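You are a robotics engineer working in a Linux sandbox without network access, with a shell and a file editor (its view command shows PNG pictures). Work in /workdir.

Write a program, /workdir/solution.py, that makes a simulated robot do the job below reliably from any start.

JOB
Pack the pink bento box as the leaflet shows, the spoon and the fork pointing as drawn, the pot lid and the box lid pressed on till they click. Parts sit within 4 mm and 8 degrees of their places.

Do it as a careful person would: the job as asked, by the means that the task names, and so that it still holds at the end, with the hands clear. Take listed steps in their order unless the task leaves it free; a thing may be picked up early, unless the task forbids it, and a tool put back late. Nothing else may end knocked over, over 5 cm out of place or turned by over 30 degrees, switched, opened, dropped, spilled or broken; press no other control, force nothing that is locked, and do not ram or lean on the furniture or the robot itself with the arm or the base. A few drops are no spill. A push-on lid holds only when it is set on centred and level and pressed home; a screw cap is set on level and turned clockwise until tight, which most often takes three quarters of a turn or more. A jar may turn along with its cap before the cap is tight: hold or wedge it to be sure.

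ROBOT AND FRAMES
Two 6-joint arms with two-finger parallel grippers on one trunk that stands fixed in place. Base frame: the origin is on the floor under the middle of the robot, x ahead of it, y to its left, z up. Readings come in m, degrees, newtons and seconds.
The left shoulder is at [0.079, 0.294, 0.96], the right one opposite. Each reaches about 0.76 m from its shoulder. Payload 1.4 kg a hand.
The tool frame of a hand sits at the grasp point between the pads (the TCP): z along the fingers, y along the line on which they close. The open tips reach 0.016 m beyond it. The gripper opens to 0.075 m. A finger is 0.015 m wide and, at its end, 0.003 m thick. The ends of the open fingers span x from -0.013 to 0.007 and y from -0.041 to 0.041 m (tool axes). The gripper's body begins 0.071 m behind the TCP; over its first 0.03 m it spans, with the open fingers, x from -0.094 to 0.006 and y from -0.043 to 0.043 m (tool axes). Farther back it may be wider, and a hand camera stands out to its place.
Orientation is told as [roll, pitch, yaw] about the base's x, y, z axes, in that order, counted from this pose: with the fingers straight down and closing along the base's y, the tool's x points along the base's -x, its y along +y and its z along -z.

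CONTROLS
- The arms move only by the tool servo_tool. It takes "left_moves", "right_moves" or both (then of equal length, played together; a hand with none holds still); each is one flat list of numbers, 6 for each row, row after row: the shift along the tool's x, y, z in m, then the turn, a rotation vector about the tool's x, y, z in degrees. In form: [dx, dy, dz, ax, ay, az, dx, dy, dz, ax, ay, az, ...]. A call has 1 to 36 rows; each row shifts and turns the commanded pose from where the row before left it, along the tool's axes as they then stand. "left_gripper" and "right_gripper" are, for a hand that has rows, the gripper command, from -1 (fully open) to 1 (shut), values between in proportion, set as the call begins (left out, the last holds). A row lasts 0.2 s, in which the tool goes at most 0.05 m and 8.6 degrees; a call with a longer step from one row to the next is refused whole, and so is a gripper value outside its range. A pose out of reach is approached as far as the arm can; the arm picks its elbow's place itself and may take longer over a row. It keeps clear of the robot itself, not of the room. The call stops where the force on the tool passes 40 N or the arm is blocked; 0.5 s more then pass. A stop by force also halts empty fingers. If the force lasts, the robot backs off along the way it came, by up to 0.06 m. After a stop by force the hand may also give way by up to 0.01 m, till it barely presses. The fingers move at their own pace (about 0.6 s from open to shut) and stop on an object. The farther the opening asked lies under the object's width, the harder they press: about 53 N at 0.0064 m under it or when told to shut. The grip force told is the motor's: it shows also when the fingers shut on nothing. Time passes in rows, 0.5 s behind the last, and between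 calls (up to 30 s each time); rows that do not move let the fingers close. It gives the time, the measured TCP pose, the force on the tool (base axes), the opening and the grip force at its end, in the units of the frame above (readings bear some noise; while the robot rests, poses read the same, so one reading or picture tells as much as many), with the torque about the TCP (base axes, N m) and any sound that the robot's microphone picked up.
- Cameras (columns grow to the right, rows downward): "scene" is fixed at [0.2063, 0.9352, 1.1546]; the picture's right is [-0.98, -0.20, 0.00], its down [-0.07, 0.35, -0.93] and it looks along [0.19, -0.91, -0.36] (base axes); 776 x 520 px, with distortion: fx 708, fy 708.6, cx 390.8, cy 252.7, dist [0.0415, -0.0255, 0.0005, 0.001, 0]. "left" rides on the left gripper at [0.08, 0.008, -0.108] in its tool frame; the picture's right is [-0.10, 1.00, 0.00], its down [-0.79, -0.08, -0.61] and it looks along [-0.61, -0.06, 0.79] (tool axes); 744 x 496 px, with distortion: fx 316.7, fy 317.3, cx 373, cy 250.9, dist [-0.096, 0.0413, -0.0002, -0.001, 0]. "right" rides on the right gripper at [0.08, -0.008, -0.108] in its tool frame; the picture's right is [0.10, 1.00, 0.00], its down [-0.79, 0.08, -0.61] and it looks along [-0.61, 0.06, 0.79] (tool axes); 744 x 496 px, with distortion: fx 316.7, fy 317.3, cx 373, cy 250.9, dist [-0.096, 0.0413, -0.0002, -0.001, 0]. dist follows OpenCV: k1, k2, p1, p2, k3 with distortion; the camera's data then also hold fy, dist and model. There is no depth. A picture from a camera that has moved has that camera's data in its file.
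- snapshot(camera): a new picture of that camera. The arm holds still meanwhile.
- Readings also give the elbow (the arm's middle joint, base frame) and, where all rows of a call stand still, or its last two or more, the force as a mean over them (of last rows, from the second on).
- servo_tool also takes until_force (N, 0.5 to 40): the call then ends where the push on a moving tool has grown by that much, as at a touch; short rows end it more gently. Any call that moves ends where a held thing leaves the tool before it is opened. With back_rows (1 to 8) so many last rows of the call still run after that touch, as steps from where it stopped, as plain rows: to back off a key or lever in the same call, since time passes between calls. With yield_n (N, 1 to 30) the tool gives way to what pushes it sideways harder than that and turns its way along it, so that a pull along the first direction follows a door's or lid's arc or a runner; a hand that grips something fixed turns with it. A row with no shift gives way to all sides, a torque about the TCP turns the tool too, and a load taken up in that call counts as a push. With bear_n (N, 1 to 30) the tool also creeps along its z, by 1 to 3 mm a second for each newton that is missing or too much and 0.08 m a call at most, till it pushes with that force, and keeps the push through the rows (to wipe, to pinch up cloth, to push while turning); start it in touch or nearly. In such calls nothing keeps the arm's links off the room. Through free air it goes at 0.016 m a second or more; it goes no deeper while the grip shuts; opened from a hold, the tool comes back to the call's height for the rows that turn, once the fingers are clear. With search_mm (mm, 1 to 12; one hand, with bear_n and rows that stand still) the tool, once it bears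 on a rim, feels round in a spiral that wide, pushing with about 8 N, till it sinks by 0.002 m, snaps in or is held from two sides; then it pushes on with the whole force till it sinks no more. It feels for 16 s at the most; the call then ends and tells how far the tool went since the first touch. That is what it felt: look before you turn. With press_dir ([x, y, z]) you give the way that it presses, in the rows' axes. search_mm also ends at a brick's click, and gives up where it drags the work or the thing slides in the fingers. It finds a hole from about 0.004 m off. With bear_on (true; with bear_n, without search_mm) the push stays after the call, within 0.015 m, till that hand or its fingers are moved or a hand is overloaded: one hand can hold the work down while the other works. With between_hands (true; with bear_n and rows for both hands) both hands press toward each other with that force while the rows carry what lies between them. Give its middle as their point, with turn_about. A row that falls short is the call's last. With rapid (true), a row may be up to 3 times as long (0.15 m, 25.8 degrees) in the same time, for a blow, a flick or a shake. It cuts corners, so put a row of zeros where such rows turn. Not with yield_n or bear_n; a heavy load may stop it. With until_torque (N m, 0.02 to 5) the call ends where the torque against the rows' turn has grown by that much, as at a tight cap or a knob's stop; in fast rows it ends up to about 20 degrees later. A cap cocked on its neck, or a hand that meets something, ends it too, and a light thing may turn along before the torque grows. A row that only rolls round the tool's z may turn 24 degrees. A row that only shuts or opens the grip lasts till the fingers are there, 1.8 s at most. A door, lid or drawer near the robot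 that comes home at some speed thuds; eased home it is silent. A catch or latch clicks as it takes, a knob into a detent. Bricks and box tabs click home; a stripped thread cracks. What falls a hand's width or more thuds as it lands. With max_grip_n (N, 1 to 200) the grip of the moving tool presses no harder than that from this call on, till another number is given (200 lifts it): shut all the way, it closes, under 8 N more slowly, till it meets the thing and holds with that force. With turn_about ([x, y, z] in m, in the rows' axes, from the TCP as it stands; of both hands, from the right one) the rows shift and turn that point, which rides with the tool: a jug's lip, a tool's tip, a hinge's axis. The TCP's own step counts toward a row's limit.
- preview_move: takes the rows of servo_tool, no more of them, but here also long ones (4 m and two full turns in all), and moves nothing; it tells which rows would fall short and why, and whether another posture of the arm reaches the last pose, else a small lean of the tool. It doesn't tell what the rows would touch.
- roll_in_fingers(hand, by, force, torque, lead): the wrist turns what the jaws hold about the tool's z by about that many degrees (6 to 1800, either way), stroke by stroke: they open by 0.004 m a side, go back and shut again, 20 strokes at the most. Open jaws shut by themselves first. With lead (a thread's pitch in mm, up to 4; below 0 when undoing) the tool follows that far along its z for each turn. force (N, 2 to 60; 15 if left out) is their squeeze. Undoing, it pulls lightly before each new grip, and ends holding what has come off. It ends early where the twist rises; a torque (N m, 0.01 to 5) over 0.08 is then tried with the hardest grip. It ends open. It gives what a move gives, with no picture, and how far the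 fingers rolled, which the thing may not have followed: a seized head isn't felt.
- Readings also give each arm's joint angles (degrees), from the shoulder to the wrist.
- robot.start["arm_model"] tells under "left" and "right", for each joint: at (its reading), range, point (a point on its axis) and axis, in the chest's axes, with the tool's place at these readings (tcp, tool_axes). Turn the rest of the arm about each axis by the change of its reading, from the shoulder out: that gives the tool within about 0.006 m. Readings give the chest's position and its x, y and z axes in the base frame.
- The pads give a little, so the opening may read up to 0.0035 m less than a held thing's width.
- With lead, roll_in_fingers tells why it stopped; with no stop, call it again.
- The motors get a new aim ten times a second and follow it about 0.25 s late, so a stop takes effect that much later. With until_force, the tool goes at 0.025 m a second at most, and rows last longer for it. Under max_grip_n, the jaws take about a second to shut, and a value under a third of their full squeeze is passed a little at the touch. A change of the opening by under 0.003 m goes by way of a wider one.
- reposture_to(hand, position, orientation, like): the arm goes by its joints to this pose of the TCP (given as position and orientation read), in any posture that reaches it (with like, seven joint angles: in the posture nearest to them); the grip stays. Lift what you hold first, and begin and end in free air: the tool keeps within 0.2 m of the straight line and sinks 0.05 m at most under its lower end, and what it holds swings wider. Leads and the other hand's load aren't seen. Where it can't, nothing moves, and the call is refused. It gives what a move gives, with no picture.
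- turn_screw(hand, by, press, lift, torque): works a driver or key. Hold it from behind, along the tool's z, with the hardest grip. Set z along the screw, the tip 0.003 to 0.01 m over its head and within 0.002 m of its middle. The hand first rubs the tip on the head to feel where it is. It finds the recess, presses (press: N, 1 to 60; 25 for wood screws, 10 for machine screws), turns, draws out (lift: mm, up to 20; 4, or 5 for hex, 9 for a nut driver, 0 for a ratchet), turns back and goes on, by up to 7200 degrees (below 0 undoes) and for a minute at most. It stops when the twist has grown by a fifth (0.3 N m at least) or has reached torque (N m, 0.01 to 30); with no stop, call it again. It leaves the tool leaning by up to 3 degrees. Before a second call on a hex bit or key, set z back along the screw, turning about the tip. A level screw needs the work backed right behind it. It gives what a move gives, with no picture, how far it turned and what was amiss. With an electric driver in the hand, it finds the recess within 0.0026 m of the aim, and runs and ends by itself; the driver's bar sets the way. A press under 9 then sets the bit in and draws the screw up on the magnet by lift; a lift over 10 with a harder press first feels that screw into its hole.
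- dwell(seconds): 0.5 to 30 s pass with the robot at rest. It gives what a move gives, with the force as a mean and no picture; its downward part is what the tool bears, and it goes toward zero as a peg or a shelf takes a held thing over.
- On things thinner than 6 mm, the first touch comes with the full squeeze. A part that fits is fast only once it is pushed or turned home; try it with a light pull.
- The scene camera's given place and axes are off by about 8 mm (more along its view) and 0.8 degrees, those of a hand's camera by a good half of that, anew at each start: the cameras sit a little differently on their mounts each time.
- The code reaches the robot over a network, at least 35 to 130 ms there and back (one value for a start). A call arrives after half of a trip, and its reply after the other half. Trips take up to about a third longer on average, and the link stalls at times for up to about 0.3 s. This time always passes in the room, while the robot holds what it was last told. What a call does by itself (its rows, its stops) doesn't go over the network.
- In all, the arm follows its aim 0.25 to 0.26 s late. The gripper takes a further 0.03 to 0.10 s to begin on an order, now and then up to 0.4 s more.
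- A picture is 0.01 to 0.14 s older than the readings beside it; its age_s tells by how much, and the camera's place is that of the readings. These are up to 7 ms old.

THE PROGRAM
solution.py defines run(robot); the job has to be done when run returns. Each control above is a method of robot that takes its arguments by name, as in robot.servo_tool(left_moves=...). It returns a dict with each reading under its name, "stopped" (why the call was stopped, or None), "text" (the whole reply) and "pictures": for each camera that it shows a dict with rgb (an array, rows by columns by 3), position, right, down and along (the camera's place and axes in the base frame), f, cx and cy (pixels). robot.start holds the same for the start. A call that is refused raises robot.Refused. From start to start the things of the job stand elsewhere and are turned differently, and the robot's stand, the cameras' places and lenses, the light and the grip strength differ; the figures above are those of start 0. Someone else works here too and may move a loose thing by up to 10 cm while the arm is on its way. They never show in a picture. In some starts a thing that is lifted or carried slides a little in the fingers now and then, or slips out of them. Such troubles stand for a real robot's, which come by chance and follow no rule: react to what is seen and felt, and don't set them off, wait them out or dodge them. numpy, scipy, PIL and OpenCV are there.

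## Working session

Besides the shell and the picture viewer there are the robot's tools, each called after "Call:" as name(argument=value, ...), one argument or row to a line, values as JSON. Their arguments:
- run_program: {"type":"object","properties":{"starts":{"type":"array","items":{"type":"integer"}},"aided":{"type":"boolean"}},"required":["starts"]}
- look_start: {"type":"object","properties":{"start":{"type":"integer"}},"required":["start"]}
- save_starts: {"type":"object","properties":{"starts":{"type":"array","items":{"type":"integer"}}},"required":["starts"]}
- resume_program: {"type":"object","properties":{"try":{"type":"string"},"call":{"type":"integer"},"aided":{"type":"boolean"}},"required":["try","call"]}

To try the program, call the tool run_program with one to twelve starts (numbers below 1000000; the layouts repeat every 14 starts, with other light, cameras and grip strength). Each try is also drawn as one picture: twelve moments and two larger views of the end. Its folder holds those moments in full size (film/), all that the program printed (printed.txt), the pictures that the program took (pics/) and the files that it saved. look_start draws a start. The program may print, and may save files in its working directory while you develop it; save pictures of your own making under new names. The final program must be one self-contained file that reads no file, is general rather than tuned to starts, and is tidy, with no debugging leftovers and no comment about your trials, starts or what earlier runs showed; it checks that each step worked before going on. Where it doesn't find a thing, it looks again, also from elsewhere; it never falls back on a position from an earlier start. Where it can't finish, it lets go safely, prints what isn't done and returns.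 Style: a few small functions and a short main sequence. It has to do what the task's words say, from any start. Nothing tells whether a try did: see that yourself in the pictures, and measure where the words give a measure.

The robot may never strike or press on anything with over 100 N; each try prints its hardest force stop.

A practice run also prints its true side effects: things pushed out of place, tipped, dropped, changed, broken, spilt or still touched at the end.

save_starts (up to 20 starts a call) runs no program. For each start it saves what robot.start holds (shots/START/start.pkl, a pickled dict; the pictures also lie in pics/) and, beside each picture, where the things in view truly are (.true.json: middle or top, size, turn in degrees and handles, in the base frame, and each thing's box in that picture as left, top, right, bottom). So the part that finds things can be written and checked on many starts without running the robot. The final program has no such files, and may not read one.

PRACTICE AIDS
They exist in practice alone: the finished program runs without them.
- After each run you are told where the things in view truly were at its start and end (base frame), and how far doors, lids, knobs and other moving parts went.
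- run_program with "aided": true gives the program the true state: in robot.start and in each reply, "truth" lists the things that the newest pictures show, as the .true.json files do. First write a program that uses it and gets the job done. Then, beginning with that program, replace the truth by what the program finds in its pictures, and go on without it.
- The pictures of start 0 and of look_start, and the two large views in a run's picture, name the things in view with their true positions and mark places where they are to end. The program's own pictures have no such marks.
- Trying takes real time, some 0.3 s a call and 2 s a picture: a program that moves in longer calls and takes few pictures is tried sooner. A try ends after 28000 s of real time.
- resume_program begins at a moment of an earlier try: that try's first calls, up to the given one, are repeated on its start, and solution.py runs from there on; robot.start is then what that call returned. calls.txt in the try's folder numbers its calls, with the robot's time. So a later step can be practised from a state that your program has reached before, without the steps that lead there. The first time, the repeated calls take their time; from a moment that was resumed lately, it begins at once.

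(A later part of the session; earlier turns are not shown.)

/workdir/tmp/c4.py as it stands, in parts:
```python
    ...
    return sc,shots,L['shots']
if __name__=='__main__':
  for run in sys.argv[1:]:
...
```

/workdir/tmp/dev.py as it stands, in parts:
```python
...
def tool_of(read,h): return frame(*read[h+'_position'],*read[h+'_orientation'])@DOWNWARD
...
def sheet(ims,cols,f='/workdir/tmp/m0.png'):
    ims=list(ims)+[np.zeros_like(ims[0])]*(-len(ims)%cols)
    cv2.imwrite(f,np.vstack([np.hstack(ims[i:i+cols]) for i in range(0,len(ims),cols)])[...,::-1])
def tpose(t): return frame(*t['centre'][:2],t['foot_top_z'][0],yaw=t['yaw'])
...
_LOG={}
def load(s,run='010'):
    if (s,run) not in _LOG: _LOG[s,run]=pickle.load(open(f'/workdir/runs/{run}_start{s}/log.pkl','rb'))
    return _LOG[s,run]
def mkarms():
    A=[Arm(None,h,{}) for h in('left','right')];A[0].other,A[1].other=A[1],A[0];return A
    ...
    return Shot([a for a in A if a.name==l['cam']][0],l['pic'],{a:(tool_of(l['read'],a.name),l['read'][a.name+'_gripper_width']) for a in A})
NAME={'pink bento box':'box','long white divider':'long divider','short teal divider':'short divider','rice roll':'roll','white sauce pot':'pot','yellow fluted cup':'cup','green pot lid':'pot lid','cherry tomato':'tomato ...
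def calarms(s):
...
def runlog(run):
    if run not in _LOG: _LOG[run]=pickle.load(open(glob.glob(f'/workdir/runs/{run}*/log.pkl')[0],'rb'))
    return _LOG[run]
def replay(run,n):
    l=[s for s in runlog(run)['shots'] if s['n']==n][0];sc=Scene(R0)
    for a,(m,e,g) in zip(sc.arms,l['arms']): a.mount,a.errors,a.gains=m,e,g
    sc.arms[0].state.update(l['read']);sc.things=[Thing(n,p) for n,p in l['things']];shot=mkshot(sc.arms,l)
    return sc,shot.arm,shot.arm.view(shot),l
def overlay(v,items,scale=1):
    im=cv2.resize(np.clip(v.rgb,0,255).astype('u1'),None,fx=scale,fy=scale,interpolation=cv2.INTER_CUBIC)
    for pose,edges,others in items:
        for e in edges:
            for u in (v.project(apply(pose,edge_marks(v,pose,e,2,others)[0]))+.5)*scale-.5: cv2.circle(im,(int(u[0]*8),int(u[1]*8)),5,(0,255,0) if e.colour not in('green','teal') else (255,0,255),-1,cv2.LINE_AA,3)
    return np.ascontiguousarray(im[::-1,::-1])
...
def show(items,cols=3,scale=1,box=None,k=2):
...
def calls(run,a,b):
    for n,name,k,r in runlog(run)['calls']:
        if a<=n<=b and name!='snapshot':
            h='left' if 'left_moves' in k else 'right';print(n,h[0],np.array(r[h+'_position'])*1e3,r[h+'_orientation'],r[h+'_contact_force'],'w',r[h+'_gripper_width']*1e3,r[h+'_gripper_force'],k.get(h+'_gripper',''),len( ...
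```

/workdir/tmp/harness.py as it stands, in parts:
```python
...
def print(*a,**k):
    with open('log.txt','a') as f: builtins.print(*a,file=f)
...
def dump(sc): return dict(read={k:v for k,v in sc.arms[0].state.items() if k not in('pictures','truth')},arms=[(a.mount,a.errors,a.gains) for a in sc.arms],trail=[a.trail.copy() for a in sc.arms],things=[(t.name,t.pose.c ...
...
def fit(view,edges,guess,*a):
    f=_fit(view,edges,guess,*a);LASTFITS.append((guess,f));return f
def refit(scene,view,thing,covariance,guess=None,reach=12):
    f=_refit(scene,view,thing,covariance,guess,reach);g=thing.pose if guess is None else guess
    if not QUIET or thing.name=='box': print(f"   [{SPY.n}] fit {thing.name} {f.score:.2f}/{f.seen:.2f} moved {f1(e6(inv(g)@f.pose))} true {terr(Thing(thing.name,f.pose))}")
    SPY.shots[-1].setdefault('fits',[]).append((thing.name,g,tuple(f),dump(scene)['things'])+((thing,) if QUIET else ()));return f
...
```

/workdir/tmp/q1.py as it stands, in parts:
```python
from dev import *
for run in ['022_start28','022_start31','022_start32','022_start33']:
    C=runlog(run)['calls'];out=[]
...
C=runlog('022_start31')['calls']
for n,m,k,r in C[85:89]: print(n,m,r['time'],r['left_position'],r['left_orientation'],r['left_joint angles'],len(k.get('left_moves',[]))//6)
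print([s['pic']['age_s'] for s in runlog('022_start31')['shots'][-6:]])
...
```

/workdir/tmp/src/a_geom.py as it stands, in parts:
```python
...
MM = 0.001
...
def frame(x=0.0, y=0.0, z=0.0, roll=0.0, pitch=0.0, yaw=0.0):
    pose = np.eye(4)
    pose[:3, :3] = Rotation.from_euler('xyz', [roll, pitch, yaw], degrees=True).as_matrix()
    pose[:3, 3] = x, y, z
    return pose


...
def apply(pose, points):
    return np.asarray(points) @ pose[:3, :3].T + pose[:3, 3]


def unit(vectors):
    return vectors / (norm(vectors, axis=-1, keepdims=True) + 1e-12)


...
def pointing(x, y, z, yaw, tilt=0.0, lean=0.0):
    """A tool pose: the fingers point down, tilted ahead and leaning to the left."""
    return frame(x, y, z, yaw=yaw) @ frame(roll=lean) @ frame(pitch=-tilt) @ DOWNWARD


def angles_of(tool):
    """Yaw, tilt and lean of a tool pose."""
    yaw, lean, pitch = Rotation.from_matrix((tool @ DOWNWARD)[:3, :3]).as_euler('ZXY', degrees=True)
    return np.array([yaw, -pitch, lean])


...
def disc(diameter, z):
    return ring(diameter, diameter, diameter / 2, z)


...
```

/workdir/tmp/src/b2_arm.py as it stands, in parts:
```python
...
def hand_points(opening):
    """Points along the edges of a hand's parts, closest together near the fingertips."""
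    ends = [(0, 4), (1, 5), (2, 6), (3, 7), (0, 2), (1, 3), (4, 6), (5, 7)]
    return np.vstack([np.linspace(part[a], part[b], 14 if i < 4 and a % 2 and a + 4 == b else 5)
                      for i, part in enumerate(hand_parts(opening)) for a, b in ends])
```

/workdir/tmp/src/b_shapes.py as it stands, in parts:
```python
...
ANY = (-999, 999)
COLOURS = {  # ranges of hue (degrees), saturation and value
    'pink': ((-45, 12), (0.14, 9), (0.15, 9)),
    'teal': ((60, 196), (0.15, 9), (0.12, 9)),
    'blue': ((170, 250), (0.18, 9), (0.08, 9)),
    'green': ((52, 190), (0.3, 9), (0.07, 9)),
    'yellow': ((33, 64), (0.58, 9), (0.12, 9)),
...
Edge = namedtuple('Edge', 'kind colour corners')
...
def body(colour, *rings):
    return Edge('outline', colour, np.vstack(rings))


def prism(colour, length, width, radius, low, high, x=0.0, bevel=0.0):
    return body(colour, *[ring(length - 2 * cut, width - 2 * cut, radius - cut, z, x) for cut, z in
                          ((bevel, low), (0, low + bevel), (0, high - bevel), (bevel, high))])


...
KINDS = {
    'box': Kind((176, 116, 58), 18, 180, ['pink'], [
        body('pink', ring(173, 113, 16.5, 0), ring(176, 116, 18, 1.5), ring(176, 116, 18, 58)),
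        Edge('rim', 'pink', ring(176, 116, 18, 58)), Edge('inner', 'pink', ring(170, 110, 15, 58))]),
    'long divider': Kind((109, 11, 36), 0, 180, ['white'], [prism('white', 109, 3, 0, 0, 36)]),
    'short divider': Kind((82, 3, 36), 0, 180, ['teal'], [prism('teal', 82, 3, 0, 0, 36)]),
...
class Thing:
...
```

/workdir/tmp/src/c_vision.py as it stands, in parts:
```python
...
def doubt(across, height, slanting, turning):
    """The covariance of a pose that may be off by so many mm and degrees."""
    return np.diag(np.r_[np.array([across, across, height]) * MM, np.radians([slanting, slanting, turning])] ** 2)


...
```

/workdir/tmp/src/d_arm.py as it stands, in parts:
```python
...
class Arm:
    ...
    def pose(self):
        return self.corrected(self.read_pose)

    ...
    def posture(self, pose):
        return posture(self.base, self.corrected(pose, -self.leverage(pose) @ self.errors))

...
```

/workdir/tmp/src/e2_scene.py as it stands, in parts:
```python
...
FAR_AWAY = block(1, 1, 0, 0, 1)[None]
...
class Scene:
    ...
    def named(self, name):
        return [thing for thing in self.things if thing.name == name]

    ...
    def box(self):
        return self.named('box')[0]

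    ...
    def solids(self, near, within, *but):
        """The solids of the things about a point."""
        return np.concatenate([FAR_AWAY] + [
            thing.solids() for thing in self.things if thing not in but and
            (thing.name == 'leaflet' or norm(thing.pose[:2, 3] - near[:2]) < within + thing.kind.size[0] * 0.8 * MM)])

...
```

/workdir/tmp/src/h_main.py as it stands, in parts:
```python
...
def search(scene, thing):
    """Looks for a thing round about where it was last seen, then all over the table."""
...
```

View /workdir/tmp/m0.png

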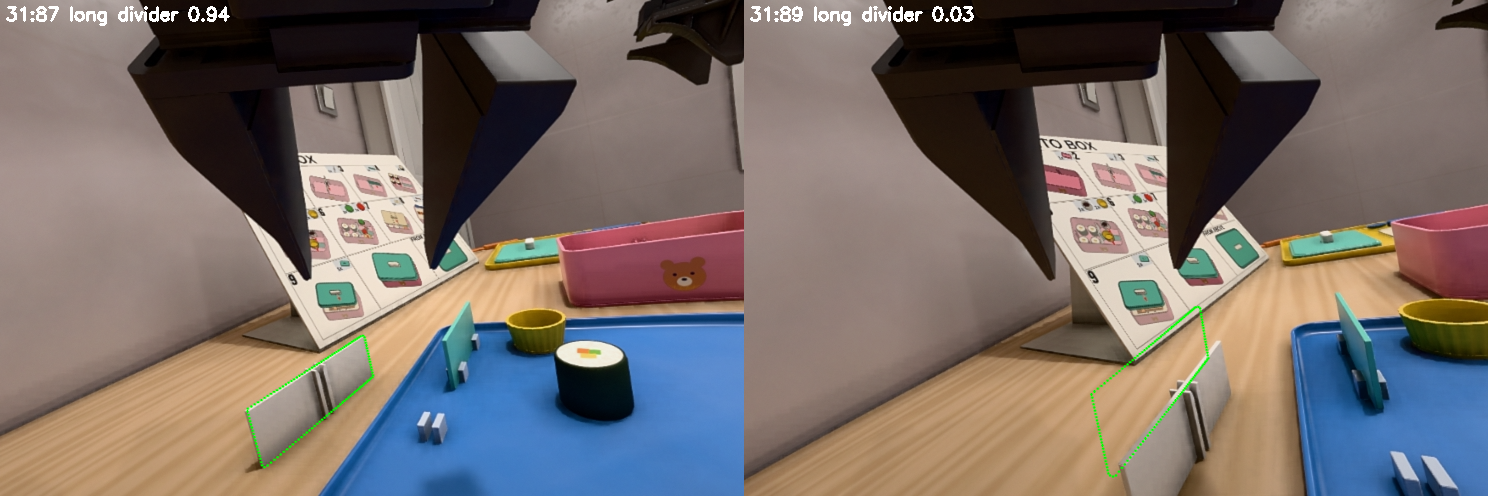

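```bash
cd /workdir/tmp; export OMP_NUM_THREADS=1 OPENBLAS_NUM_THREADS=1; python - <<'E'
from dev import *
import re
a=mkarms()[0]
for l in open('/workdir/runs/023_start29/log.txt'):
    m=re.match(r'(\S+) (\S+) (\S+) \[(.*)\]',l)
    if not m: continue
    y,yaw,tilt=map(float,m.groups()[:3]);f=re.search(r"'(0\.\d+): (.*)",m[4])
    x=float(f[1]) if f else .23
    sh=re.search(r'short by (\S+) m',l)
    P=pointing(x,y,.77,yaw,tilt);p=posture(a.base,P);H=apply(P,hand_points(.075));i=H[:,0].argmin()
    if f or yaw==0: print(y,yaw,tilt,x,'FAIL '+sh[1]+(' body' if 'body' in l else '') if f else 'ok','knuckle',(p.points[3]*1e3).round()[::2],'wrist',(p.points[4]*1e3).round()[::2],'hand',(H[i]*1e3).round()[::2],'lim' in l)
E
```

```text
0.3 0.0 0.0 0.23 ok knuckle [ 274. 1011.] wrist [274. 936.] hand [128. 900.] False
0.3 0.0 10.0 0.23 FAIL 0.006 body knuckle [ 232. 1015.] wrist [244. 942.] hand [107. 880.] False
0.3 0.0 20.0 0.29 FAIL 0.016 body knuckle [ 249. 1011.] wrist [274. 942.] hand [150. 857.] False
0.3 0.0 35.0 0.31 FAIL 0.051 body knuckle [208. 992.] wrist [251. 932.] hand [152. 818.] False
0.3 -45.0 20.0 0.25 FAIL 0.019 body knuckle [ 222. 1014.] wrist [239. 942.] hand [135. 857.] False
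0.3 -45.0 35.0 0.27 FAIL 0.049 body knuckle [ 204. 1001.] wrist [228. 932.] hand [143. 818.] False
0.3 60.0 20.0 0.23 FAIL 0.031 body knuckle [ 211. 1015.] wrist [222. 942.] hand [141. 857.] False
0.3 60.0 35.0 0.25 FAIL 0.049 body knuckle [ 210. 1005.] wrist [220. 932.] hand [152. 818.] False
0.1 0.0 0.0 0.23 ok knuckle [ 274. 1011.] wrist [274. 936.] hand [128. 900.] False
0.1 0.0 10.0 0.23 ok knuckle [ 238. 1015.] wrist [244. 942.] hand [107. 880.] False
0.1 0.0 20.0 0.29 FAIL 0.018 body knuckle [ 260. 1013.] wrist [274. 942.] hand [150. 857.] False
0.1 0.0 35.0 0.31 FAIL 0.051 body knuckle [228. 998.] wrist [251. 932.] hand [152. 818.] False
0.1 -45.0 20.0 0.25 FAIL 0.019 body knuckle [ 222. 1011.] wrist [239. 942.] hand [135. 857.] False
0.1 -45.0 35.0 0.27 FAIL 0.049 body knuckle [197. 992.] wrist [228. 932.] hand [143. 818.] False
0.5 0.0 0.0 0.23 ok knuckle [ 274. 1011.] wrist [274. 936.] hand [128. 900.] False
0.5 0.0 10.0 0.23 ok knuckle [ 238. 1015.] wrist [244. 942.] hand [107. 880.] False
0.5 0.0 20.0 0.23 ok knuckle [ 205. 1014.] wrist [214. 942.] hand [ 90. 857.] False
0.5 0.0 35.0 0.23 ok knuckle [ 159. 1002.] wrist [171. 932.] hand [ 72. 818.] False
0.5 60.0 20.0 0.23 FAIL 0.02 body knuckle [ 206. 1011.] wrist [222. 942.] hand [141. 857.] False
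0.5 60.0 35.0 0.25 FAIL 0.049 body knuckle [190. 993.] wrist [220. 932.] hand [152. 818.] False
```

```bash
cd /workdir/tmp; grep -B8 -A1 "look 0.59.*true \[1[0-9]" ../runs/022_start29/log.txt | cut -c1-210; echo; awk '/== step 0/,/Trying/' ../runs/022_start33/log.txt | sed 's/ F \[/ F[/; s/ w [0-9.]*$//' | cut -c1-190 | head -34; grep "plan tomato" ../runs/022*/log.txt
```

```text
== step 0 long divider call 165 t=282 cpu=108
  plan long divider left 0.1 [469. 263. 788. -82.  25.   0.] b86 -> 1.0 [445. -23. 788. -90.  25.   0.] b61 
   [168] fit long divider 0.80/1.00 moved [-5.1 -1.2 -0.3 -0.3 0.1 -0.0] true [-1.1 -2.4 -0.3 -0.3 0.1 0.1] tilt 0
   [170] fit long divider 0.72/1.00 moved [-0.0 2.0 -0.0 1.0 -0.0 0.2] true [-1.1 -0.4 -0.3 0.7 0.1 0.3] tilt 0
   [174] fit long divider 0.71/1.00 moved [0.0 0.9 -0.0 0.5 -0.0 -0.3] true [-1.1 0.6 -0.3 1.2 0.1 -0.0] tilt 0
   [177] gripped w 2.2 slid [0.8 0.0 -0.4 0.0 0.2 0.0]
   [181] fit box 0.90/0.91 moved [4.2 4.6 0.5 0.8 -0.3 -0.0] true [2.2 1.6 0.5 0.8 -0.3 -0.0] tilt 0
   [181] look 0.92,0.92,0.92/0.50 [0.1 -0.3 -0.4 -0.4 -0.2 0.1] true [-1.0 -3.0 74.0] yaw 25.0 tilt 1 off [-3.0 -0.7 75.0 0.1 0.9 24.8] F[0.7 -1.3 1.3]
   [182] go z64.0 yaw25.0 off [-0.1 -0.7 65.3 0.1 0.3 25.1] F[-1.7 2.0 0.8]
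   [183] go z58.0 yaw25.0 off [-0.4 -0.3 59.0 0.1 0.1 25.1] F[-1.7 0.7 0.0]
   [184] go z48.0 yaw25.0 off [0.6 1.0 46.7 -0.3 -0.1 25.0] F[0.5 0.7 1.3]
   [185] goT z47.0 yaw10.0 off [1.4 -0.6 45.7 -0.3 -0.0 10.1] F[-4.2 1.5 -0.3]
   [186] goT z47.0 off [1.6 -0.7 46.5 -0.1 -0.1 0.1] F[-2.9 1.8 -0.6]
   [187] go z48.0 x0.0 y-0.7 off [1.6 0.4 48.3 0.2 -0.1 -0.3] F[2.5 -1.0 -0.2]
   [188] fit box 0.75/0.94 moved [-0.8 -0.9 0.7 0.3 -0.1 -0.0] true [1.4 0.7 1.2 1.1 -0.4 -0.1] tilt 0
   [188] look 0.78,0.85,0.78/0.47 [-0.9 -0.2 0.1 0.9 -0.1 0.6] true [2.0 -1.0 47.0] yaw 0.0 tilt 0 off [3.5 2.5 48.0 0.0 -0.5 -1.2] F[2.5 -1.0 -0.2]
   [189] go z43.0 x0.0 y2.5 off [-1.1 1.9 43.3 -0.0 0.1 0.0] F[-0.6 -0.3 0.6]
   [190] go z39.0 x0.0 y2.5 off [1.1 3.1 39.1 -0.0 -0.2 0.1] F[0.2 -0.5 0.6]
   [191] goT z28.0 x0.0 y2.5 off [-1.5 2.8 34.3 0.3 0.4 -0.1] F[-0.2 0.4 3.1]
   [192] fit box 0.73/0.91 moved [0.1 -0.8 -1.4 -0.2 -0.3 -0.1] true [1.6 -0.1 -0.2 0.8 -0.8 -0.2] tilt 0
   [192] look 0.88,0.73,0.88/0.32 [0.3 -0.1 0.1 0.5 0.0 0.3] true [-2.0 0.0 35.0] yaw 1.0 tilt 1 off [-0.8 3.2 35.5 0.5 0.3 -0.6] F[-0.2 0.4 3.1]
   [193] go z48.0 x-0.0 y3.2 off [2.3 1.5 43.4 -0.4 -0.5 0.1] F[-1.4 1.0 -0.7]
   [194] fit box 0.75/0.92 moved [0.8 -0.6 1.8 -0.0 0.2 0.3] true [2.4 1.3 1.6 0.8 -0.6 0.2] tilt 0
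   [194] look 0.88,0.79,0.86/0.39 [-0.1 -0.0 -0.0 -0.1 -0.0 0.1] true [0.0 -1.0 41.0] yaw 2.0 tilt 0 off [1.3 2.2 41.7 -0.4 -0.5 -0.2] F[-1.4 1.0 -0.7]
   [195] go z43.0 x0.0 y2.2 off [-1.2 1.8 43.8 0.1 0.0 0.1] F[4.0 -2.6 -0.5]
   [196] go z39.0 x0.0 y2.2 off [0.1 3.5 39.0 0.1 0.2 -0.1] F[-2.9 2.0 0.4]
   [197] goT z28.0 x0.0 y2.2 off [-2.2 3.0 34.1 0.4 0.5 0.2] F[-0.3 0.1 1.7]
   [198] fit box 0.72/0.91 moved [-0.6 -0.4 -1.4 -0.1 -0.1 0.2] true [1.8 0.8 0.1 0.7 -0.7 0.3] tilt 0
   [198] look 0.92,0.73,0.87/0.32 [0.1 0.0 0.0 0.1 0.0 -0.1] true [-3.0 1.0 35.0] yaw 2.0 tilt 1 off [-1.4 3.3 35.4 0.5 0.4 0.0] F[-0.3 0.1 1.7]
   [199] go z48.0 x-0.0 y3.3 off [1.1 1.9 44.2 -0.0 -0.3 0.1] F[-1.5 0.9 -1.0]
   [200] fit box 0.73/0.93 moved [0.2 -0.1 1.2 0.2 0.2 0.1] true [2.0 0.7 1.3 0.9 -0.5 0.4] tilt 0
   [200] look 0.88,0.81,0.89/0.42 [-0.2 -0.0 -0.1 -0.1 -0.0 0.1] true [-1.0 -1.0 43.0] yaw 2.0 tilt 0 off [0.7 2.3 43.2 -0.2 -0.3 -0.0] F[-1.5 0.9 -1.0]
   [201] go z43.0 x1.5 y2.3 off [-0.1 3.2 44.5 0.1 0.1 -0.1] F[1.6 -2.1 -0.7]
   [202] go z39.0 x1.5 y2.3 off [1.4 1.5 36.5 0.1 -0.0 0.1] F[-2.0 1.2 0.1]
../runs/022_start28/log.txt:  plan tomato left 0.1 [502. 131. 773. -21.  20.   0.] b72 -> 7.1 [371. -29. 777. -78.  20.  -1.] b77 
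../runs/022_start30/log.txt:  plan tomato left 0.3 [542. 113. 773. -20.  20.  -0.] b55 -> 7.0 [366. -33. 777. -78.  20.  -0.] b78 
../runs/022_start31/log.txt:  plan tomato left 0.3 [ 337. -140.  769.  -60.   25.    0.] b58 -> 0.1 [415. 250. 773.   0.  25.   0.] b110 
../runs/022_start33/log.txt:  plan tomato left 1.7 [706. 256. 768.   0.  45.   0.] b42 -> 8.7 [354. -20. 778. -98.  45.  -1.] b100 
../runs/022_start34/log.txt:  plan tomato left 0.4 [590. 234. 773.  -0.  20.   0.] b47 -> 6.9 [358. -42. 778. -86.  20.  -0.] b77 
```

```bash
cd /workdir/tmp; awk '/== step 0/,/== step 1/' ../runs/022_start33/log.txt | grep -A2 -E "goT z28|Trying|plan|SLID" | grep -E "look|Trying|plan"| sed 's/ F \[/ F[/; s/ w [0-9.]*$//; s/look [^[]*\[[^]]*\]//' | cut -c1-150; grep -B7 "look 0.59.*\[1[0-9]\.[0-9] -" ../runs/022_start29/log.txt | cut -c1-200;  grep -h "look 0.59" ../runs/022_start29/log.txt | cut -c1-200
```

```text
  plan long divider left 0.1 [469. 263. 788. -82.  25.   0.] b86 -> 1.0 [445. -23. 788. -90.  25.   0.] b61 
   [192]  true [-2.0 0.0 35.0] yaw 1.0 tilt 1 off [-0.8 3.2 35.5 0.5 0.3 -0.6] F[-0.2 0.4 3.1]
   [198]  true [-3.0 1.0 35.0] yaw 2.0 tilt 1 off [-1.4 3.3 35.4 0.5 0.4 0.0] F[-0.3 0.1 1.7]
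   [204]  true [-2.0 1.0 35.0] yaw 1.0 tilt 1 off [-0.5 3.3 35.9 0.4 0.4 0.0] F[-0.3 -0.7 0.9]
   [214]  true [-3.0 1.1 34.0] yaw 2.0 tilt 2 off [-1.4 3.1 34.8 0.3 0.4 0.5] F[-1.9 1.7 1.8]
   [220]  true [-1.0 0.0 35.0] yaw 2.0 tilt 1 off [0.7 3.1 35.5 0.3 0.3 0.3] F[-0.5 0.7 1.3]
Trying again: the long divider does not go in.
   [232]  true [-1.6 0.6 2.3 0.5 -1.2 -0.9] tilt 1 off [-1.5 4.4 23.3 1.1 0.5 -0.2] F[1.3 -0.3 1.3]
  plan long divider left 0.1 [335.  34. 786. -88.  25.   0.] b103 -> 1.1 [442. -28. 789. -89.  25.  -1.] b59 
   [277]  true [-2.0 0.0 35.0] yaw 1.0 tilt 1 off [-1.4 6.0 35.0 0.5 0.5 0.1] F[0.2 0.5 4.4]
   [283]  true [-3.0 1.0 36.0] yaw 2.0 tilt 1 off [-1.4 6.1 35.5 0.3 0.7 0.2] F[0.4 0.5 0.2]
   [289]  true [-1.0 0.0 35.0] yaw 2.0 tilt 1 off [0.3 6.2 35.2 0.3 0.4 -0.0] F[2.5 -1.1 3.6]
   [299]  true [-2.0 0.0 35.0] yaw 1.0 tilt 1 off [-1.1 6.2 35.0 0.4 0.3 -0.2] F[-0.4 0.1 2.5]
   [305]  true [1.0 -0.0 32.0] yaw 1.0 tilt 1 off [1.6 6.2 32.1 0.6 0.6 -0.4] F[0.5 -0.6 1.5]
   [311]  true [-5.0 0.2 36.0] yaw 1.0 tilt 1 off [-2.8 6.1 35.3 -0.0 0.1 -0.0] F[-1.9 1.3 4.9]
Trying again: the long divider does not go in.
   [319]  true [-5.4 1.5 1.6 -0.6 0.1 -0.3] tilt 1 off [2.8 -0.5 32.6 -0.1 -0.6 0.6] F[0.1 0.1 1.2]
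  plan long divider left 0.1 [335.  33. 785. -87.  25.   0.] b103 -> 1.0 [441. -23. 789. -88.  25.  -1.] b61 
   [353]  SLID true [-2.6 10.1 75.0] yaw 25.0 tilt 1 off [-2.6 8.1 78.5 -0.8 0.3 24.6] F[1.7 -1.9 1.6]
   [364]  true [-2.0 0.1 34.0] yaw 1.0 tilt 1 off [-1.6 -0.4 38.8 0.7 0.2 0.3] F[-1.6 2.0 2.4]
   [370]  true [0.0 0.0 25.0] yaw 1.0 tilt 1 off [-0.0 -1.0 29.9 0.0 0.3 -0.1] F[2.1 -0.9 1.2]
   [429] look 0.59,0.60,0.36/0.95 [0.1 -0.0 -0.1 -0.0 -0.1 0.0] true [-3.0 -4.6 41.2] yaw 0.0 tilt 9 off [-17.7 11.7 50.0 2.4 3.9 0.2] F [-2.1 0.5 7.6] w 32.6
```

```bash
cd /workdir/tmp; awk '/\[41[0-9]\]|\[42[0-9]\]|\[43[0-9]\]/' ../runs/022_start29/log.txt | cut -c1-190 | tail -17; grep -A1 "== step 4" ../runs/022_start29/log.txt;  export OMP_NUM_THREADS=1; python - <<'E'
from dev import *
show([('022_start29',425),('022_start29',429)],2,k=2)
E
```

```text
   [412] INSPECT l roll 0.59/0.64 [4.3 -0.7]=[4.4 -0.4 0.0]; roll 0.44/0.72 [2.8 -1.4]=[3.4 -1.6 0.0]
   [414] fit roll 0.79/1.00 moved [3.2 -0.0 0.6 0.2 0.8 1.5] true [2.3 0.9 0.6 0.2 0.8 -0.0] tilt 0
   [418] fit roll 0.76/1.00 moved [-2.9 -1.2 1.3 0.1 -0.7 0.3] true [-0.6 -0.2 2.0 0.2 0.1 0.0] tilt 0
   [421] gripped w 32.6 slid [3.2 0.0 1.0 0.0 0.3 0.0]
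   [425] fit box 0.92/0.37 moved [-1.6 1.0 1.7 -0.5 -0.2 0.2] true [-0.3 3.3 0.6 0.6 -0.4 0.3] tilt 0
   [425] look 0.61,0.60,0.32/0.95 [-2.4 0.0 -0.3 0.1 0.5 -0.0] true [-1.6 -2.4 64.2] yaw 0.0 tilt 7 off [0.4 -1.4 68.0 0.6 -0.3 -0.2] F [0.1 -0.2 0.6] w 32.6
   [426] go z62.2 off [-0.7 -1.2 62.6 0.0 -0.0 0.4] F [-0.8 0.1 0.0] w 32.6
   [427] go z43.6 off [-5.3 2.8 52.3 0.7 1.0 0.1] F [-0.5 -0.1 4.1] w 32.6
   [428] go z25.0 off [-17.8 11.7 50.0 2.5 3.7 0.1] F [-2.1 0.5 7.6] w 32.6
   [429] fit box 0.17/0.35 moved [-5.4 -5.3 4.9 -0.2 0.9 0.0] true [11.5 -11.9 5.4 0.4 0.5 1.3] tilt 0
   [429] look 0.59,0.60,0.36/0.95 [0.1 -0.0 -0.1 -0.0 -0.1 0.0] true [-3.0 -4.6 41.2] yaw 0.0 tilt 9 off [-17.7 11.7 50.0 2.4 3.9 0.2] F [-2.1 0.5 7.6] w 32.6
   [430] go z19.2 off [13.2 -11.4 0.7 -2.1 -2.7 0.2] F [-0.2 1.4 1.4] w 32.6
   [431] go z13.5 off [6.8 -4.5 6.4 -1.1 -1.2 -0.2] F [-0.2 0.4 -0.2] w 32.6
   [432] go z7.8 off [3.1 -3.2 2.6 -0.4 -0.9 -0.1] F [-2.6 1.3 0.6] w 32.6
   [433] goT z2.0 off [1.8 0.4 0.6 -0.1 -0.4 -0.1] F [-0.4 0.3 1.0] w 32.6
   [434] goT z2.0 off [-0.5 -0.8 1.2 -0.0 -0.1 0.1] F [-1.4 1.4 -0.4] w 32.6
   [435] before release true [10.1 -13.3 -2.8] yaw 0.0 tilt 7 off [-0.5 -0.8 1.2 -0.0 -0.1 0.1] F [-1.4 1.4 -0.4] w 32.6
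== step 4 roll call 411 t=708 cpu=231
  plan roll left 0.5 [478. 275. 783.   1.  35.   0.] b112 -> 2.3 [471.  20. 784. -10.  35.  -7.] b90 
```

```bash
cd /workdir/tmp; export OMP_NUM_THREADS=1 OPENBLAS_NUM_THREADS=1; cat > q3.py <<'E'
from dev import *
def truecam(v,l,skip):
    T=[Thing(NAME[t['name']],tpose(t)) for t in l['truth'] if t['tilt']<1 and NAME[t['name']] not in('leaflet',)]
    T=[t for t in T if norm((t.pose-skip)[:3,3])>.012]
    c=frame(*skip[:3,3]);E=[]
    for t in T:
        if t.name in('box','blue tray','yellow tray','deck','lid','short divider','long divider'):
            E+=[e._replace(corners=apply(inv(c)@t.pose,e.corners)) for e in t.kind.edges]
    if not E: return None
    f=fit(v,E,c,doubt(4,3,.7,.7),12,[np.concatenate([t.solids() for t in T if 'tray' not in t.name]+[FAR_AWAY])])
    return f,f.pose@inv(c)
if __name__=='__main__':
  D=[]
  for d in sorted(glob.glob('/workdir/runs/02[0-2]*')):
    run=d.split('/')[-1]
    try: S=runlog(run)['shots']
    except: continue
    for l in S:
        F=l.get('fits')
        if not F or 'packed' in l or not l['truth']: continue
        name=F[0][0]
        if name not in('roll','pot','cup','pot lid','tomato'): continue
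        P=F[0][2][0];c=[t for t in l['truth'] if NAME[t['name']]==name]
        if not c: continue
        t=min(c,key=lambda t:norm(P[:2,3]-t['centre'][:2]));TP=tpose(t)
        if norm((TP-P)[:3,3])>.015 or t['tilt']>9: continue
        sc,a,v,_=replay(run,l['n'])
        if norm((a.pose-P)[:3,3])>.045: continue
        if 'carry' not in l and norm((sc.box.pose-P)[:2,3])<.08: continue
        r=truecam(v,l,TP)
        if not r or r[0].score<.55: continue
        ray=unit(TP[:3,3]-v.pose[:3,3]);sd=np.sqrt(ray@r[0].covariance[:3,:3]@ray)*1e3
        TP=r[1]@TP
        if t['tilt']>1: # lean known from the belief
            TP=np.c_[P[:,:3],np.r_[apply(r[1],np.array(t['centre']))-P[:3,2]*KINDS[name].size[2]*MM/2,1]]
        D.append((run,l['n'],name,'carry' in l,TP,sd))
    _LOG.clear() if 0 else None
  pickle.dump(D,open('bias.pkl','wb'));print(len(D))
E
python q3.py; cat > q4.py <<'E'
from dev import *
D=pickle.load(open('bias.pkl','rb'));R={}
for run,n,name,carry,TP,sd in D:
    if sd>1.2: continue
    sc,a,v,l=replay(run,n);th=min(sc.named(name),key=lambda t:norm((t.pose-TP)[:3,3]))
    f=refit(sc,v,th,doubt(5,5,.5,.5),TP,6);ray=unit(TP[:3,3]-v.pose[:3,3]);e=(f.pose-TP)[:3,3]*1e3
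    side=v.pose[:3,0];b=(l['fits'][0][2][0]-TP)[:3,3]*1e3
    R.setdefault((name,carry),[]).append([f.score,e@ray,e@side,e@np.cross(ray,side),b@ray,b@side,b@np.cross(ray,side)])
for k,r in sorted(R.items()): r=np.array(r);print(k,len(r),np.median(r,0).round(2),r.std(0).round(2))
E
python q4.py
```

```text
142
('cup', False) 3 [0.77 1.78 0.13 0.35 1.82 0.05 0.35] [0.01 0.6  0.53 0.23 0.69 0.5  0.21]
('cup', True) 12 [0.68 1.45 0.07 0.68 1.35 0.   0.71] [0.13 1.14 0.52 0.39 0.91 0.68 0.41]
('pot', True) 8 [ 0.32 -1.44  0.3   0.7   1.5   0.41  0.62] [0.16 2.21 0.8  0.65 2.59 0.28 0.49]
('pot lid', False) 2 [ 0.89  2.12 -1.05  0.54  2.34 -1.01  0.56] [0.04 2.28 0.21 0.6  2.23 0.2  0.62]
('pot lid', True) 12 [0.87 3.79 0.01 0.62 3.36 0.13 0.58] [0.29 1.7  0.6  0.72 0.78 0.44 0.67]
('roll', False) 23 [ 0.81 -0.26  0.12  0.09 -0.58  0.16  0.07] [0.07 2.   1.76 1.04 2.1  1.75 1.06]
('roll', True) 54 [ 0.61 -0.96  0.03  0.42 -0.84  0.02  0.42] [0.12 1.54 0.45 0.54 1.05 0.42 0.49]
('tomato', False) 4 [ 0.9   2.77 -0.21  0.82  2.4  -0.18  0.8 ] [0.05 2.58 0.68 1.12 2.51 0.58 1.13]
('tomato', True) 10 [ 0.58 -0.02  0.14  0.59  1.55  0.09  0.77] [0.12 1.52 0.76 0.58 1.8  0.69 0.46]
```

```bash
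cd /workdir/tmp; export OMP_NUM_THREADS=1 OPENBLAS_NUM_THREADS=1; cat > q4.py <<'E'
from dev import *
D=pickle.load(open('bias.pkl','rb'));COLOURS['any']=(ANY,ANY,ANY);COLOURS['pale']=(ANY,(-9,.36),(.16,9));COLOURS['shade']=(ANY,ANY,(-9,.3))
V={}
def test(name,edges,tag,sdmax=1.2,pr=5):
    R={}
    for run,n,nm,carry,TP,sd in D:
        if sd>sdmax or nm!=name: continue
        if (run,n) not in V: V[run,n]=replay(run,n)
        sc,a,v,l=V[run,n];th=min(sc.named(name),key=lambda t:norm((t.pose-TP)[:3,3]));th.kind=th.kind._replace(edges=edges)
        G=l['fits'][0][2][0]
        f=refit(sc,v,th,doubt(pr,pr,.5,.5),G,6);ray=unit(TP[:3,3]-v.pose[:3,3]);e=(f.pose-TP)[:3,3]*1e3;side=v.pose[:3,0]
        R.setdefault(carry,[]).append([f.score,e@ray,e@side,e@np.cross(ray,side)])
    print(name,tag,' | '.join(f'{k} {len(r)} {np.median(r,0).round(2)} {np.std(r,0).round(1)}' for k,r in sorted(R.items())), np.array(R[True])[:,1].round(1) if name=='pot' else '')
if __name__=='__main__':
  for c in('white','pale'):
   for d in (32,31.6):
    test('pot',[prism(c,d,d,d/2,0,21,bevel=.6),Edge('inner',c,disc(26,21))],f'{c} {d}',3)
    test('pot',[prism(c,d,d,d/2,0,21,bevel=.6),Edge('inner',c,disc(26,21)),Edge('inner','any',disc(d-.4,20.8))],f'{c} {d} +top',3)
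    test('pot',[prism(c,d,d,d/2,0,21,bevel=.6),Edge('inner','any',disc(d-.4,20.8))],f'{c} {d} top only',3)
  for d in(34,33.4,33): test('pot lid',[body('green',disc(d-10,0),disc(d,6),disc(d,13.5),disc(d-4,15.5))],d,3)
  for d in(27,26.6): test('tomato',[body('red',*[disc(d*np.cos(a),12+12.5*d/27*np.sin(a)) for a in np.radians(np.arange(-75,76,15))])],d,3)
  for d in(0,.5): test('cup',[body('lemon',disc(35.5-d,0),disc(43.5-d,22)),Edge('inner','lemon',disc(39.5-d,22))],d,3)
  for d in(33.8,34): test('roll',[prism('black',d,d,d/2,0,28,bevel=.5),Edge('border','white',disc(d-3,28))],d)
E
python q4.py
```

```text
pot white 32 False 3 [0.68 4.69 0.93 0.82] [0.1 1.7 1.5 0.2] | True 8 [ 0.32 -0.52  0.31  0.79] [0.2 2.1 0.8 0.6] [-0.9 -0.1 -2.7  0.2 -2.5  3.5  2.9 -1.3]
pot white 32 +top False 3 [0.69 2.79 0.94 0.68] [0.1 1.2 1.3 0.1] | True 8 [0.43 1.46 0.33 1.1 ] [0.1 4.2 0.4 0.8] [-0.5  1.2  0.6  7.8  0.  10.5  1.8  8.9]
pot white 32 top only False 3 [0.71 2.36 0.92 0.82] [0.1 1.4 1.3 0.2] | True 8 [0.51 2.04 0.28 1.15] [0.1 4.3 0.5 0.9] [-0.3  1.6  0.9  8.5 -0.  11.2  2.4  9.1]
pot white 31.6 False 3 [0.69 3.91 0.91 0.71] [0.1 2.  1.6 0.3] | True 8 [ 0.32 -1.39  0.2   0.88] [0.2 4.3 0.6 0.7] [-1.7 -1.1 -3.2 10.6 -3.3  0.7  2.7 -2.3]
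pot white 31.6 +top False 3 [0.69 2.84 0.94 0.51] [0.1 1.4 1.4 0.2] | True 8 [0.43 0.84 0.35 1.01] [0.1 4.1 0.5 0.8] [-1.4  0.3 -0.4  7.  -1.2  9.5  1.3  7. ]
pot white 31.6 top only False 3 [0.7  1.58 0.88 0.73] [0.1 1.5 1.3 0.2] | True 8 [0.51 1.07 0.28 1.08] [0.1 4.2 0.5 0.8] [-1.1  0.5 -0.1  7.2 -1.1  9.8  1.7  8.2]
pot pale 32 False 3 [0.77 1.89 0.94 0.7 ] [0.1 1.3 1.2 0.1] | True 8 [ 0.48 -0.75  0.27  0.53] [0.2 1.7 0.6 0.6] [-0.8 -0.7 -1.6 -4.1 -1.5  2.   1.1 -0.4]
pot pale 32 +top False 3 [0.76 1.55 0.95 0.68] [0.1 1.  1.2 0.1] | True 8 [0.57 0.65 0.33 0.74] [0.1 1.6 0.3 0.6] [-0.5 -0.   0.6  2.4  0.1  3.6  0.7  4.1]
pot pale 32 top only False 3 [0.81 1.98 0.95 0.8 ] [0.1 1.5 1.2 0.1] | True 8 [0.65 0.68 0.22 0.93] [0.2 3.5 0.3 0.8] [-0.3  0.7  0.6  3.5  0.  10.2  0.7  6.1]
pot pale 31.6 False 3 [0.78 1.12 0.96 0.52] [0.1 1.2 1.2 0.2] | True 8 [ 0.49 -1.69  0.25  0.53] [0.2 1.6 0.6 0.6] [-1.7 -1.7 -2.5 -3.6 -2.6  1.7  0.  -1.4]
pot pale 31.6 +top False 3 [0.75 0.75 0.95 0.47] [0.1 0.8 1.2 0.2] | True 8 [ 0.57 -0.37  0.31  0.76] [0.1 2.4 0.5 0.6] [-1.4 -1.3 -0.5  3.2 -1.1  2.3 -0.3  5.6]
pot pale 31.6 top only False 3 [0.82 0.22 0.96 0.63] [0.1 1.4 1.2 0.1] | True 8 [ 0.64 -0.45  0.31  0.86] [0.2 3.8 0.5 0.8] [-1.2 -0.6 -0.3  4.3 -1.1  8.8 -0.6  6.8]
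pot lid 34 False 4 [ 0.92  3.02 -0.84  0.51] [0.  2.3 1.9 0.7] | True 12 [0.86 3.63 0.07 0.6 ] [0.3 2.7 1.1 0.9] 
pot lid 33.4 False 4 [ 0.92  0.96 -0.77  0.4 ] [0.  2.2 1.9 0.7] | True 12 [0.82 2.34 0.15 0.57] [0.3 3.4 1.3 0.9] 
pot lid 33 False 4 [ 0.92 -0.44 -0.71  0.29] [0.  2.3 1.9 0.7] | True 12 [0.82 1.01 0.16 0.78] [0.3 4.4 1.1 0.9] 
tomato 27 False 4 [ 0.91  2.69 -0.17  0.82] [0.  2.6 0.6 1.1] | True 10 [0.6  0.07 0.17 0.64] [0.1 2.4 0.8 0.7] 
tomato 26.6 False 4 [ 0.91  0.6  -0.08  0.71] [0.  2.5 0.6 1.1] | True 10 [ 0.59 -1.45  0.18  0.54] [0.1 2.  0.9 0.6] 
cup 0 False 4 [0.77 1.18 0.51 0.12] [0.  2.1 1.3 0.5] | True 12 [0.68 1.25 0.05 0.72] [0.1 1.  0.7 0.4] 
cup 0.5 False 4 [ 0.76 -0.28  0.53 -0.03] [0.  2.1 1.3 0.5] | True 12 [ 0.67 -0.04  0.04  0.52] [0.1 1.  0.5 0.4] 
roll 33.8 False 23 [ 0.82 -0.33  0.15  0.02] [0.1 2.  1.8 1.1] | True 54 [ 0.61 -0.93  0.03  0.42] [0.1 1.6 0.4 0.5] 
roll 34 False 23 [0.81 0.27 0.15 0.06] [0.1 2.  1.8 1.1] | True 54 [ 0.61 -0.38  0.02  0.47] [0.1 1.6 0.4 0.5] 
```

```bash
cd /workdir/tmp; export OMP_NUM_THREADS=1 OPENBLAS_NUM_THREADS=1; python - <<'E'
from dev import *
for s in (28,30,31,32,34):
    S=runlog(f'022_start{s}')['shots'];M={};E=[]
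    for l in S:
        p=l['pic'];C=np.eye(4);C[:3]=np.c_[p['right'],p['down'],p['along'],p['position']]
        M.setdefault(l['cam'],[]).append((inv(tool_of(l['read'],l['cam']))@C,l['n'],posture(np.array([.06,.3 if l['cam']=='left' else -.3,.96]),tool_of(l['read'],l['cam'])).bend))
    for c,m in M.items():
        ref=np.median([x[0] for x in m],0)
        E+=[(round(norm((x[0]-ref)[:3,3])*1e3,1),round(np.degrees(norm((x[0]-ref)[:3,:3]))/1.414,2),x[1],round(x[2])) for x in m]
    E.sort();print(s,len(E),np.percentile([e[0] for e in E],[50,80,90,95]),E[-7:])
print({k:v for k,v in p.items() if k!='rgb'})
E
```

```text
28 184 [0.5 0.7 0.8 1. ] [(1.1, 0.06, 293, 113), (1.1, 0.22, 228, 39), (1.2, 0.06, 322, 32), (1.3, 0.08, 140, 54), (1.4, 0.04, 467, 67), (1.4, 0.14, 624, 44), (2.2, 0.4, 9, 8)]
30 176 [0.5 0.8 1.  1.2] [(1.3, 0.03, 124, 60), (1.3, 0.09, 342, 117), (1.4, 0.12, 785, 48), (1.5, 0.06, 683, 101), (1.7, 0.33, 371, 59), (1.8, 0.06, 338, 114), (2.2, 0.42, 458, 55)]
31 45 [0.5  0.9  1.06 1.62] [(1.0, 0.05, 101, 73), (1.0, 0.19, 89, 30), (1.1, 0.18, 24, 1), (1.3, 0.18, 103, 29), (1.7, 0.33, 124, 30), (1.8, 0.25, 110, 21), (2.0, 0.34, 117, 30)]
32 75 [0.4  0.7  1.26 1.8 ] [(1.3, 0.17, 24, 5), (1.5, 0.26, 235, 17), (1.8, 0.19, 242, 16), (1.8, 0.27, 199, 30), (1.8, 0.29, 228, 20), (1.8, 0.32, 213, 30), (2.2, 0.08, 249, 15)]
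34 175 [0.5 0.8 0.9 1. ] [(1.1, 0.06, 580, 93), (1.1, 0.08, 60, 85), (1.1, 0.08, 191, 85), (1.1, 0.28, 511, 54), (1.2, 0.09, 688, 85), (1.2, 0.13, 37, 67), (1.4, 0.07, 62, 80)]
{'position': array([ 0.33, -0.22,  1.1 ]), 'right': array([-0.49,  0.87, -0.03]), 'down': array([0.46, 0.28, 0.84]), 'along': array([ 0.75,  0.4 , -0.53]), 'f': 316.7, 'cx': 373.0, 'cy': 250.9, 'fy': 317.3, 'dist': array([-0.1 ,  0.04, -0.  , -0.  ,  0.  ]), 'model': 'radial', 'age_s': 0.046}
```

```bash
cd /workdir/tmp; export OMP_NUM_THREADS=1 OPENBLAS_NUM_THREADS=1; cat > q5.py <<'E'
from dev import *
ims=[]
for run,n in (('022_start31',87),('022_start31',89),('022_start31',96),('022_start32',199)):
    sc,a,v,l=replay(run,n)
    T=[Thing(NAME[t['name']],tpose(t)) for t in l['truth'] if NAME[t['name']]!='leaflet']+sc.named('leaflet')
    ims.append(overlay(v,[(t.pose,t.kind.edges,()) for t in T]));print(n,l['pic']['age_s'],(a.pose[:3,3]*1e3).round(),angles_of(a.pose).round(1),l['read']['left_joint angles'],np.degrees(a.errors[:6]).round(1))
sheet(ims,2)
for n,name,k,r in runlog('022_start31')['calls']:
    if n in(88,95): print(np.reshape(k['left_moves'],(-1,6))*[1e3,1e3,1e3,1,1,1])
E
python q5.py
```

```text
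87 0.126 [580. 240. 861.] [-58.9  49.6   7. ] [-1.3, 41.1, 0.0, 85.5, 22.2, 52.9, -50.2] [ 0.2 -0.4  0.  -3.5 -1.3  1.1]
89 0.118 [663. 221. 839.] [-59.7  49.5   5.9] [0.7, 66.1, 0.0, 43.3, 39.1, 53.0, -48.5] [ 0.2 -0.4  0.  -3.5 -1.3  1.1]
96 0.127 [659. 225. 817.] [-60.   43.4   4.3] [1.5, 73.8, 0.0, 29.8, 50.3, 57.4, -50.3] [ 0.2 -0.4  0.  -3.5 -1.3  1.1]
199 0.035 [686. 437. 844.] [-33.8  55.1   7. ] [-19.7, 67.9, 0.0, 42.8, 26.8, 50.8, -36.7] [-0.1  0.1  1.1 -3.1  1.2  4.6]
[[-2.35  1.24 -0.96 -0.15  0.33 -0.34]
 [-8.96 21.68 19.26  0.01 -0.18  0.13]
 [-8.85 21.71 19.29  0.01 -0.18  0.13]
 [-8.74 21.73 19.31  0.01 -0.18  0.13]]
[[ -3.35   1.56  -1.64  -0.28   0.21  -0.15]
 [-14.    31.88  28.3    0.15  -0.11  -0.04]
 [-13.97  31.95  28.24   0.15  -0.11  -0.04]]
```

View /workdir/tmp/m0.png

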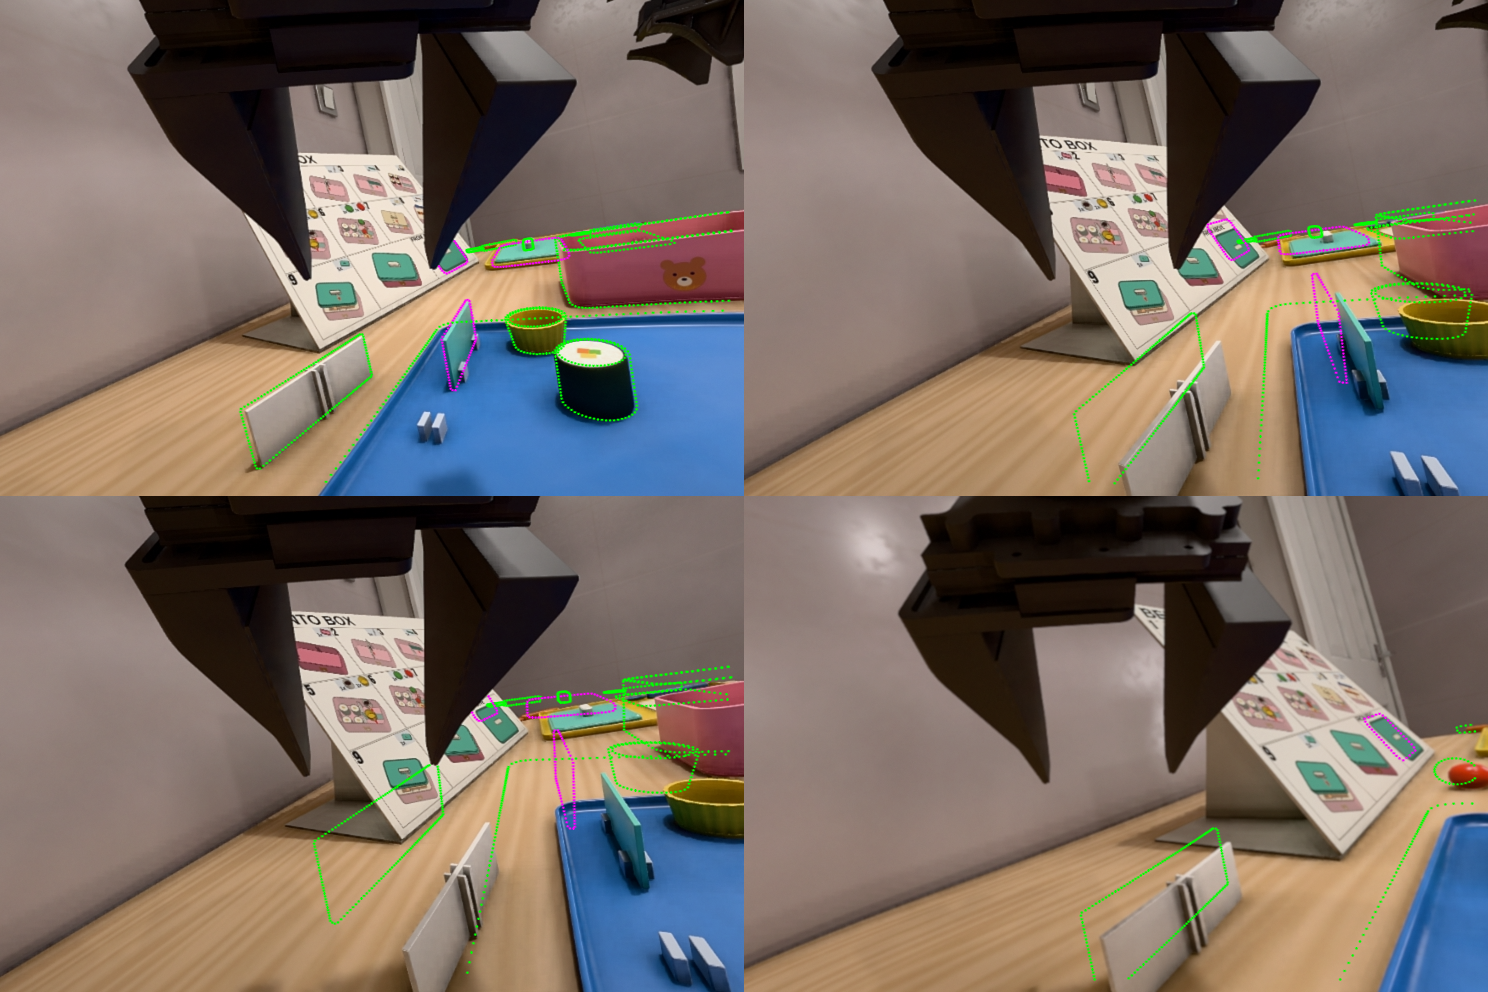

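```bash
cd /workdir/tmp; export OMP_NUM_THREADS=1 OPENBLAS_NUM_THREADS=1; cp -r src src_old3; python -m cProfile -s tottime t2.py 3 2>&1 | cut -c1-170 | head -32
```

```text
layout 3 box to [ 0.42 -0.05] 180 0
  long divider l | 10.1 [-59  45   7] tw40 sl21 b37 rm18 |  1.2 [ 0 45  0] tw0 sl50 b93 rm8 | (array([ 0.42, -0.03]), 0) 22s
  long divider r |  0.1 [ 0 20  0] tw0 sl59 b86 rm8 |  0.0 [90 20  0] tw180 sl52 b84 rm8 |  4s
  tomato r |  0.4 [75 15  0] tw0 sl47 b111 rm6 |  5.7 [90 15  0] tw0 sl52 b82 rm-0 |  13s
  fork r |  6.2 [21 35  0] tw0 sl14 b30 rm2 |  2.4 [ 0 35  0] tw0 sl62 b93 rm3 |  2s
  total 137
         30604548 function calls (30588253 primitive calls) in 138.583 seconds

   Ordered by: internal time

   ncalls  tottime  percall  cumtime  percall filename:lineno(function)
   620918   39.959    0.000   39.959    0.000 {method 'reduce' of 'numpy.ufunc' objects}
    12198   32.337    0.003   71.275    0.006 a_geom.py:111(gap)
   142256   12.052    0.000   37.349    0.000 b2_arm.py:16(posture)
   213386    5.814    0.000   18.868    0.000 numeric.py:1556(cross)
  1280632    4.538    0.000    6.918    0.000 numeric.py:1420(normalize_axis_tuple)
   142434    3.955    0.000    5.113    0.000 _index_tricks_impl.py:344(__getitem__)
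   640316    3.251    0.000   11.668    0.000 numeric.py:1482(moveaxis)
   358613    2.653    0.000    4.648    0.000 _linalg.py:2623(norm)
    71128    2.433    0.000    2.433    0.000 {Rodrigues}
    21964    2.254    0.000    2.788    0.000 a_geom.py:27(frame)
    71128    1.775    0.000   33.939    0.000 d_arm.py:46(leverage)
       50    1.699    0.034  132.622    2.652 f_plan.py:70(ways)
   284514    1.680    0.000    5.340    0.000 a_geom.py:50(unit)
   154561    1.654    0.000    1.709    0.000 a_geom.py:46(apply)
    58242    1.511    0.000  128.221    0.002 f_plan.py:59(strain)
  1213036    1.439    0.000    1.439    0.000 {built-in method numpy.array}
   142256    1.042    0.000    1.042    0.000 _methods.py:98(_clip)
    43759    1.010    0.000    1.882    0.000 _linalg.py:557(inv)
  2649625    0.925    0.000    0.927    0.000 {built-in method builtins.isinstance}
   164230    0.893    0.000    1.210    0.000 _twodim_base_impl.py:176(eye)
    71128    0.842    0.000   56.537    0.001 d_arm.py:65(posture)
```

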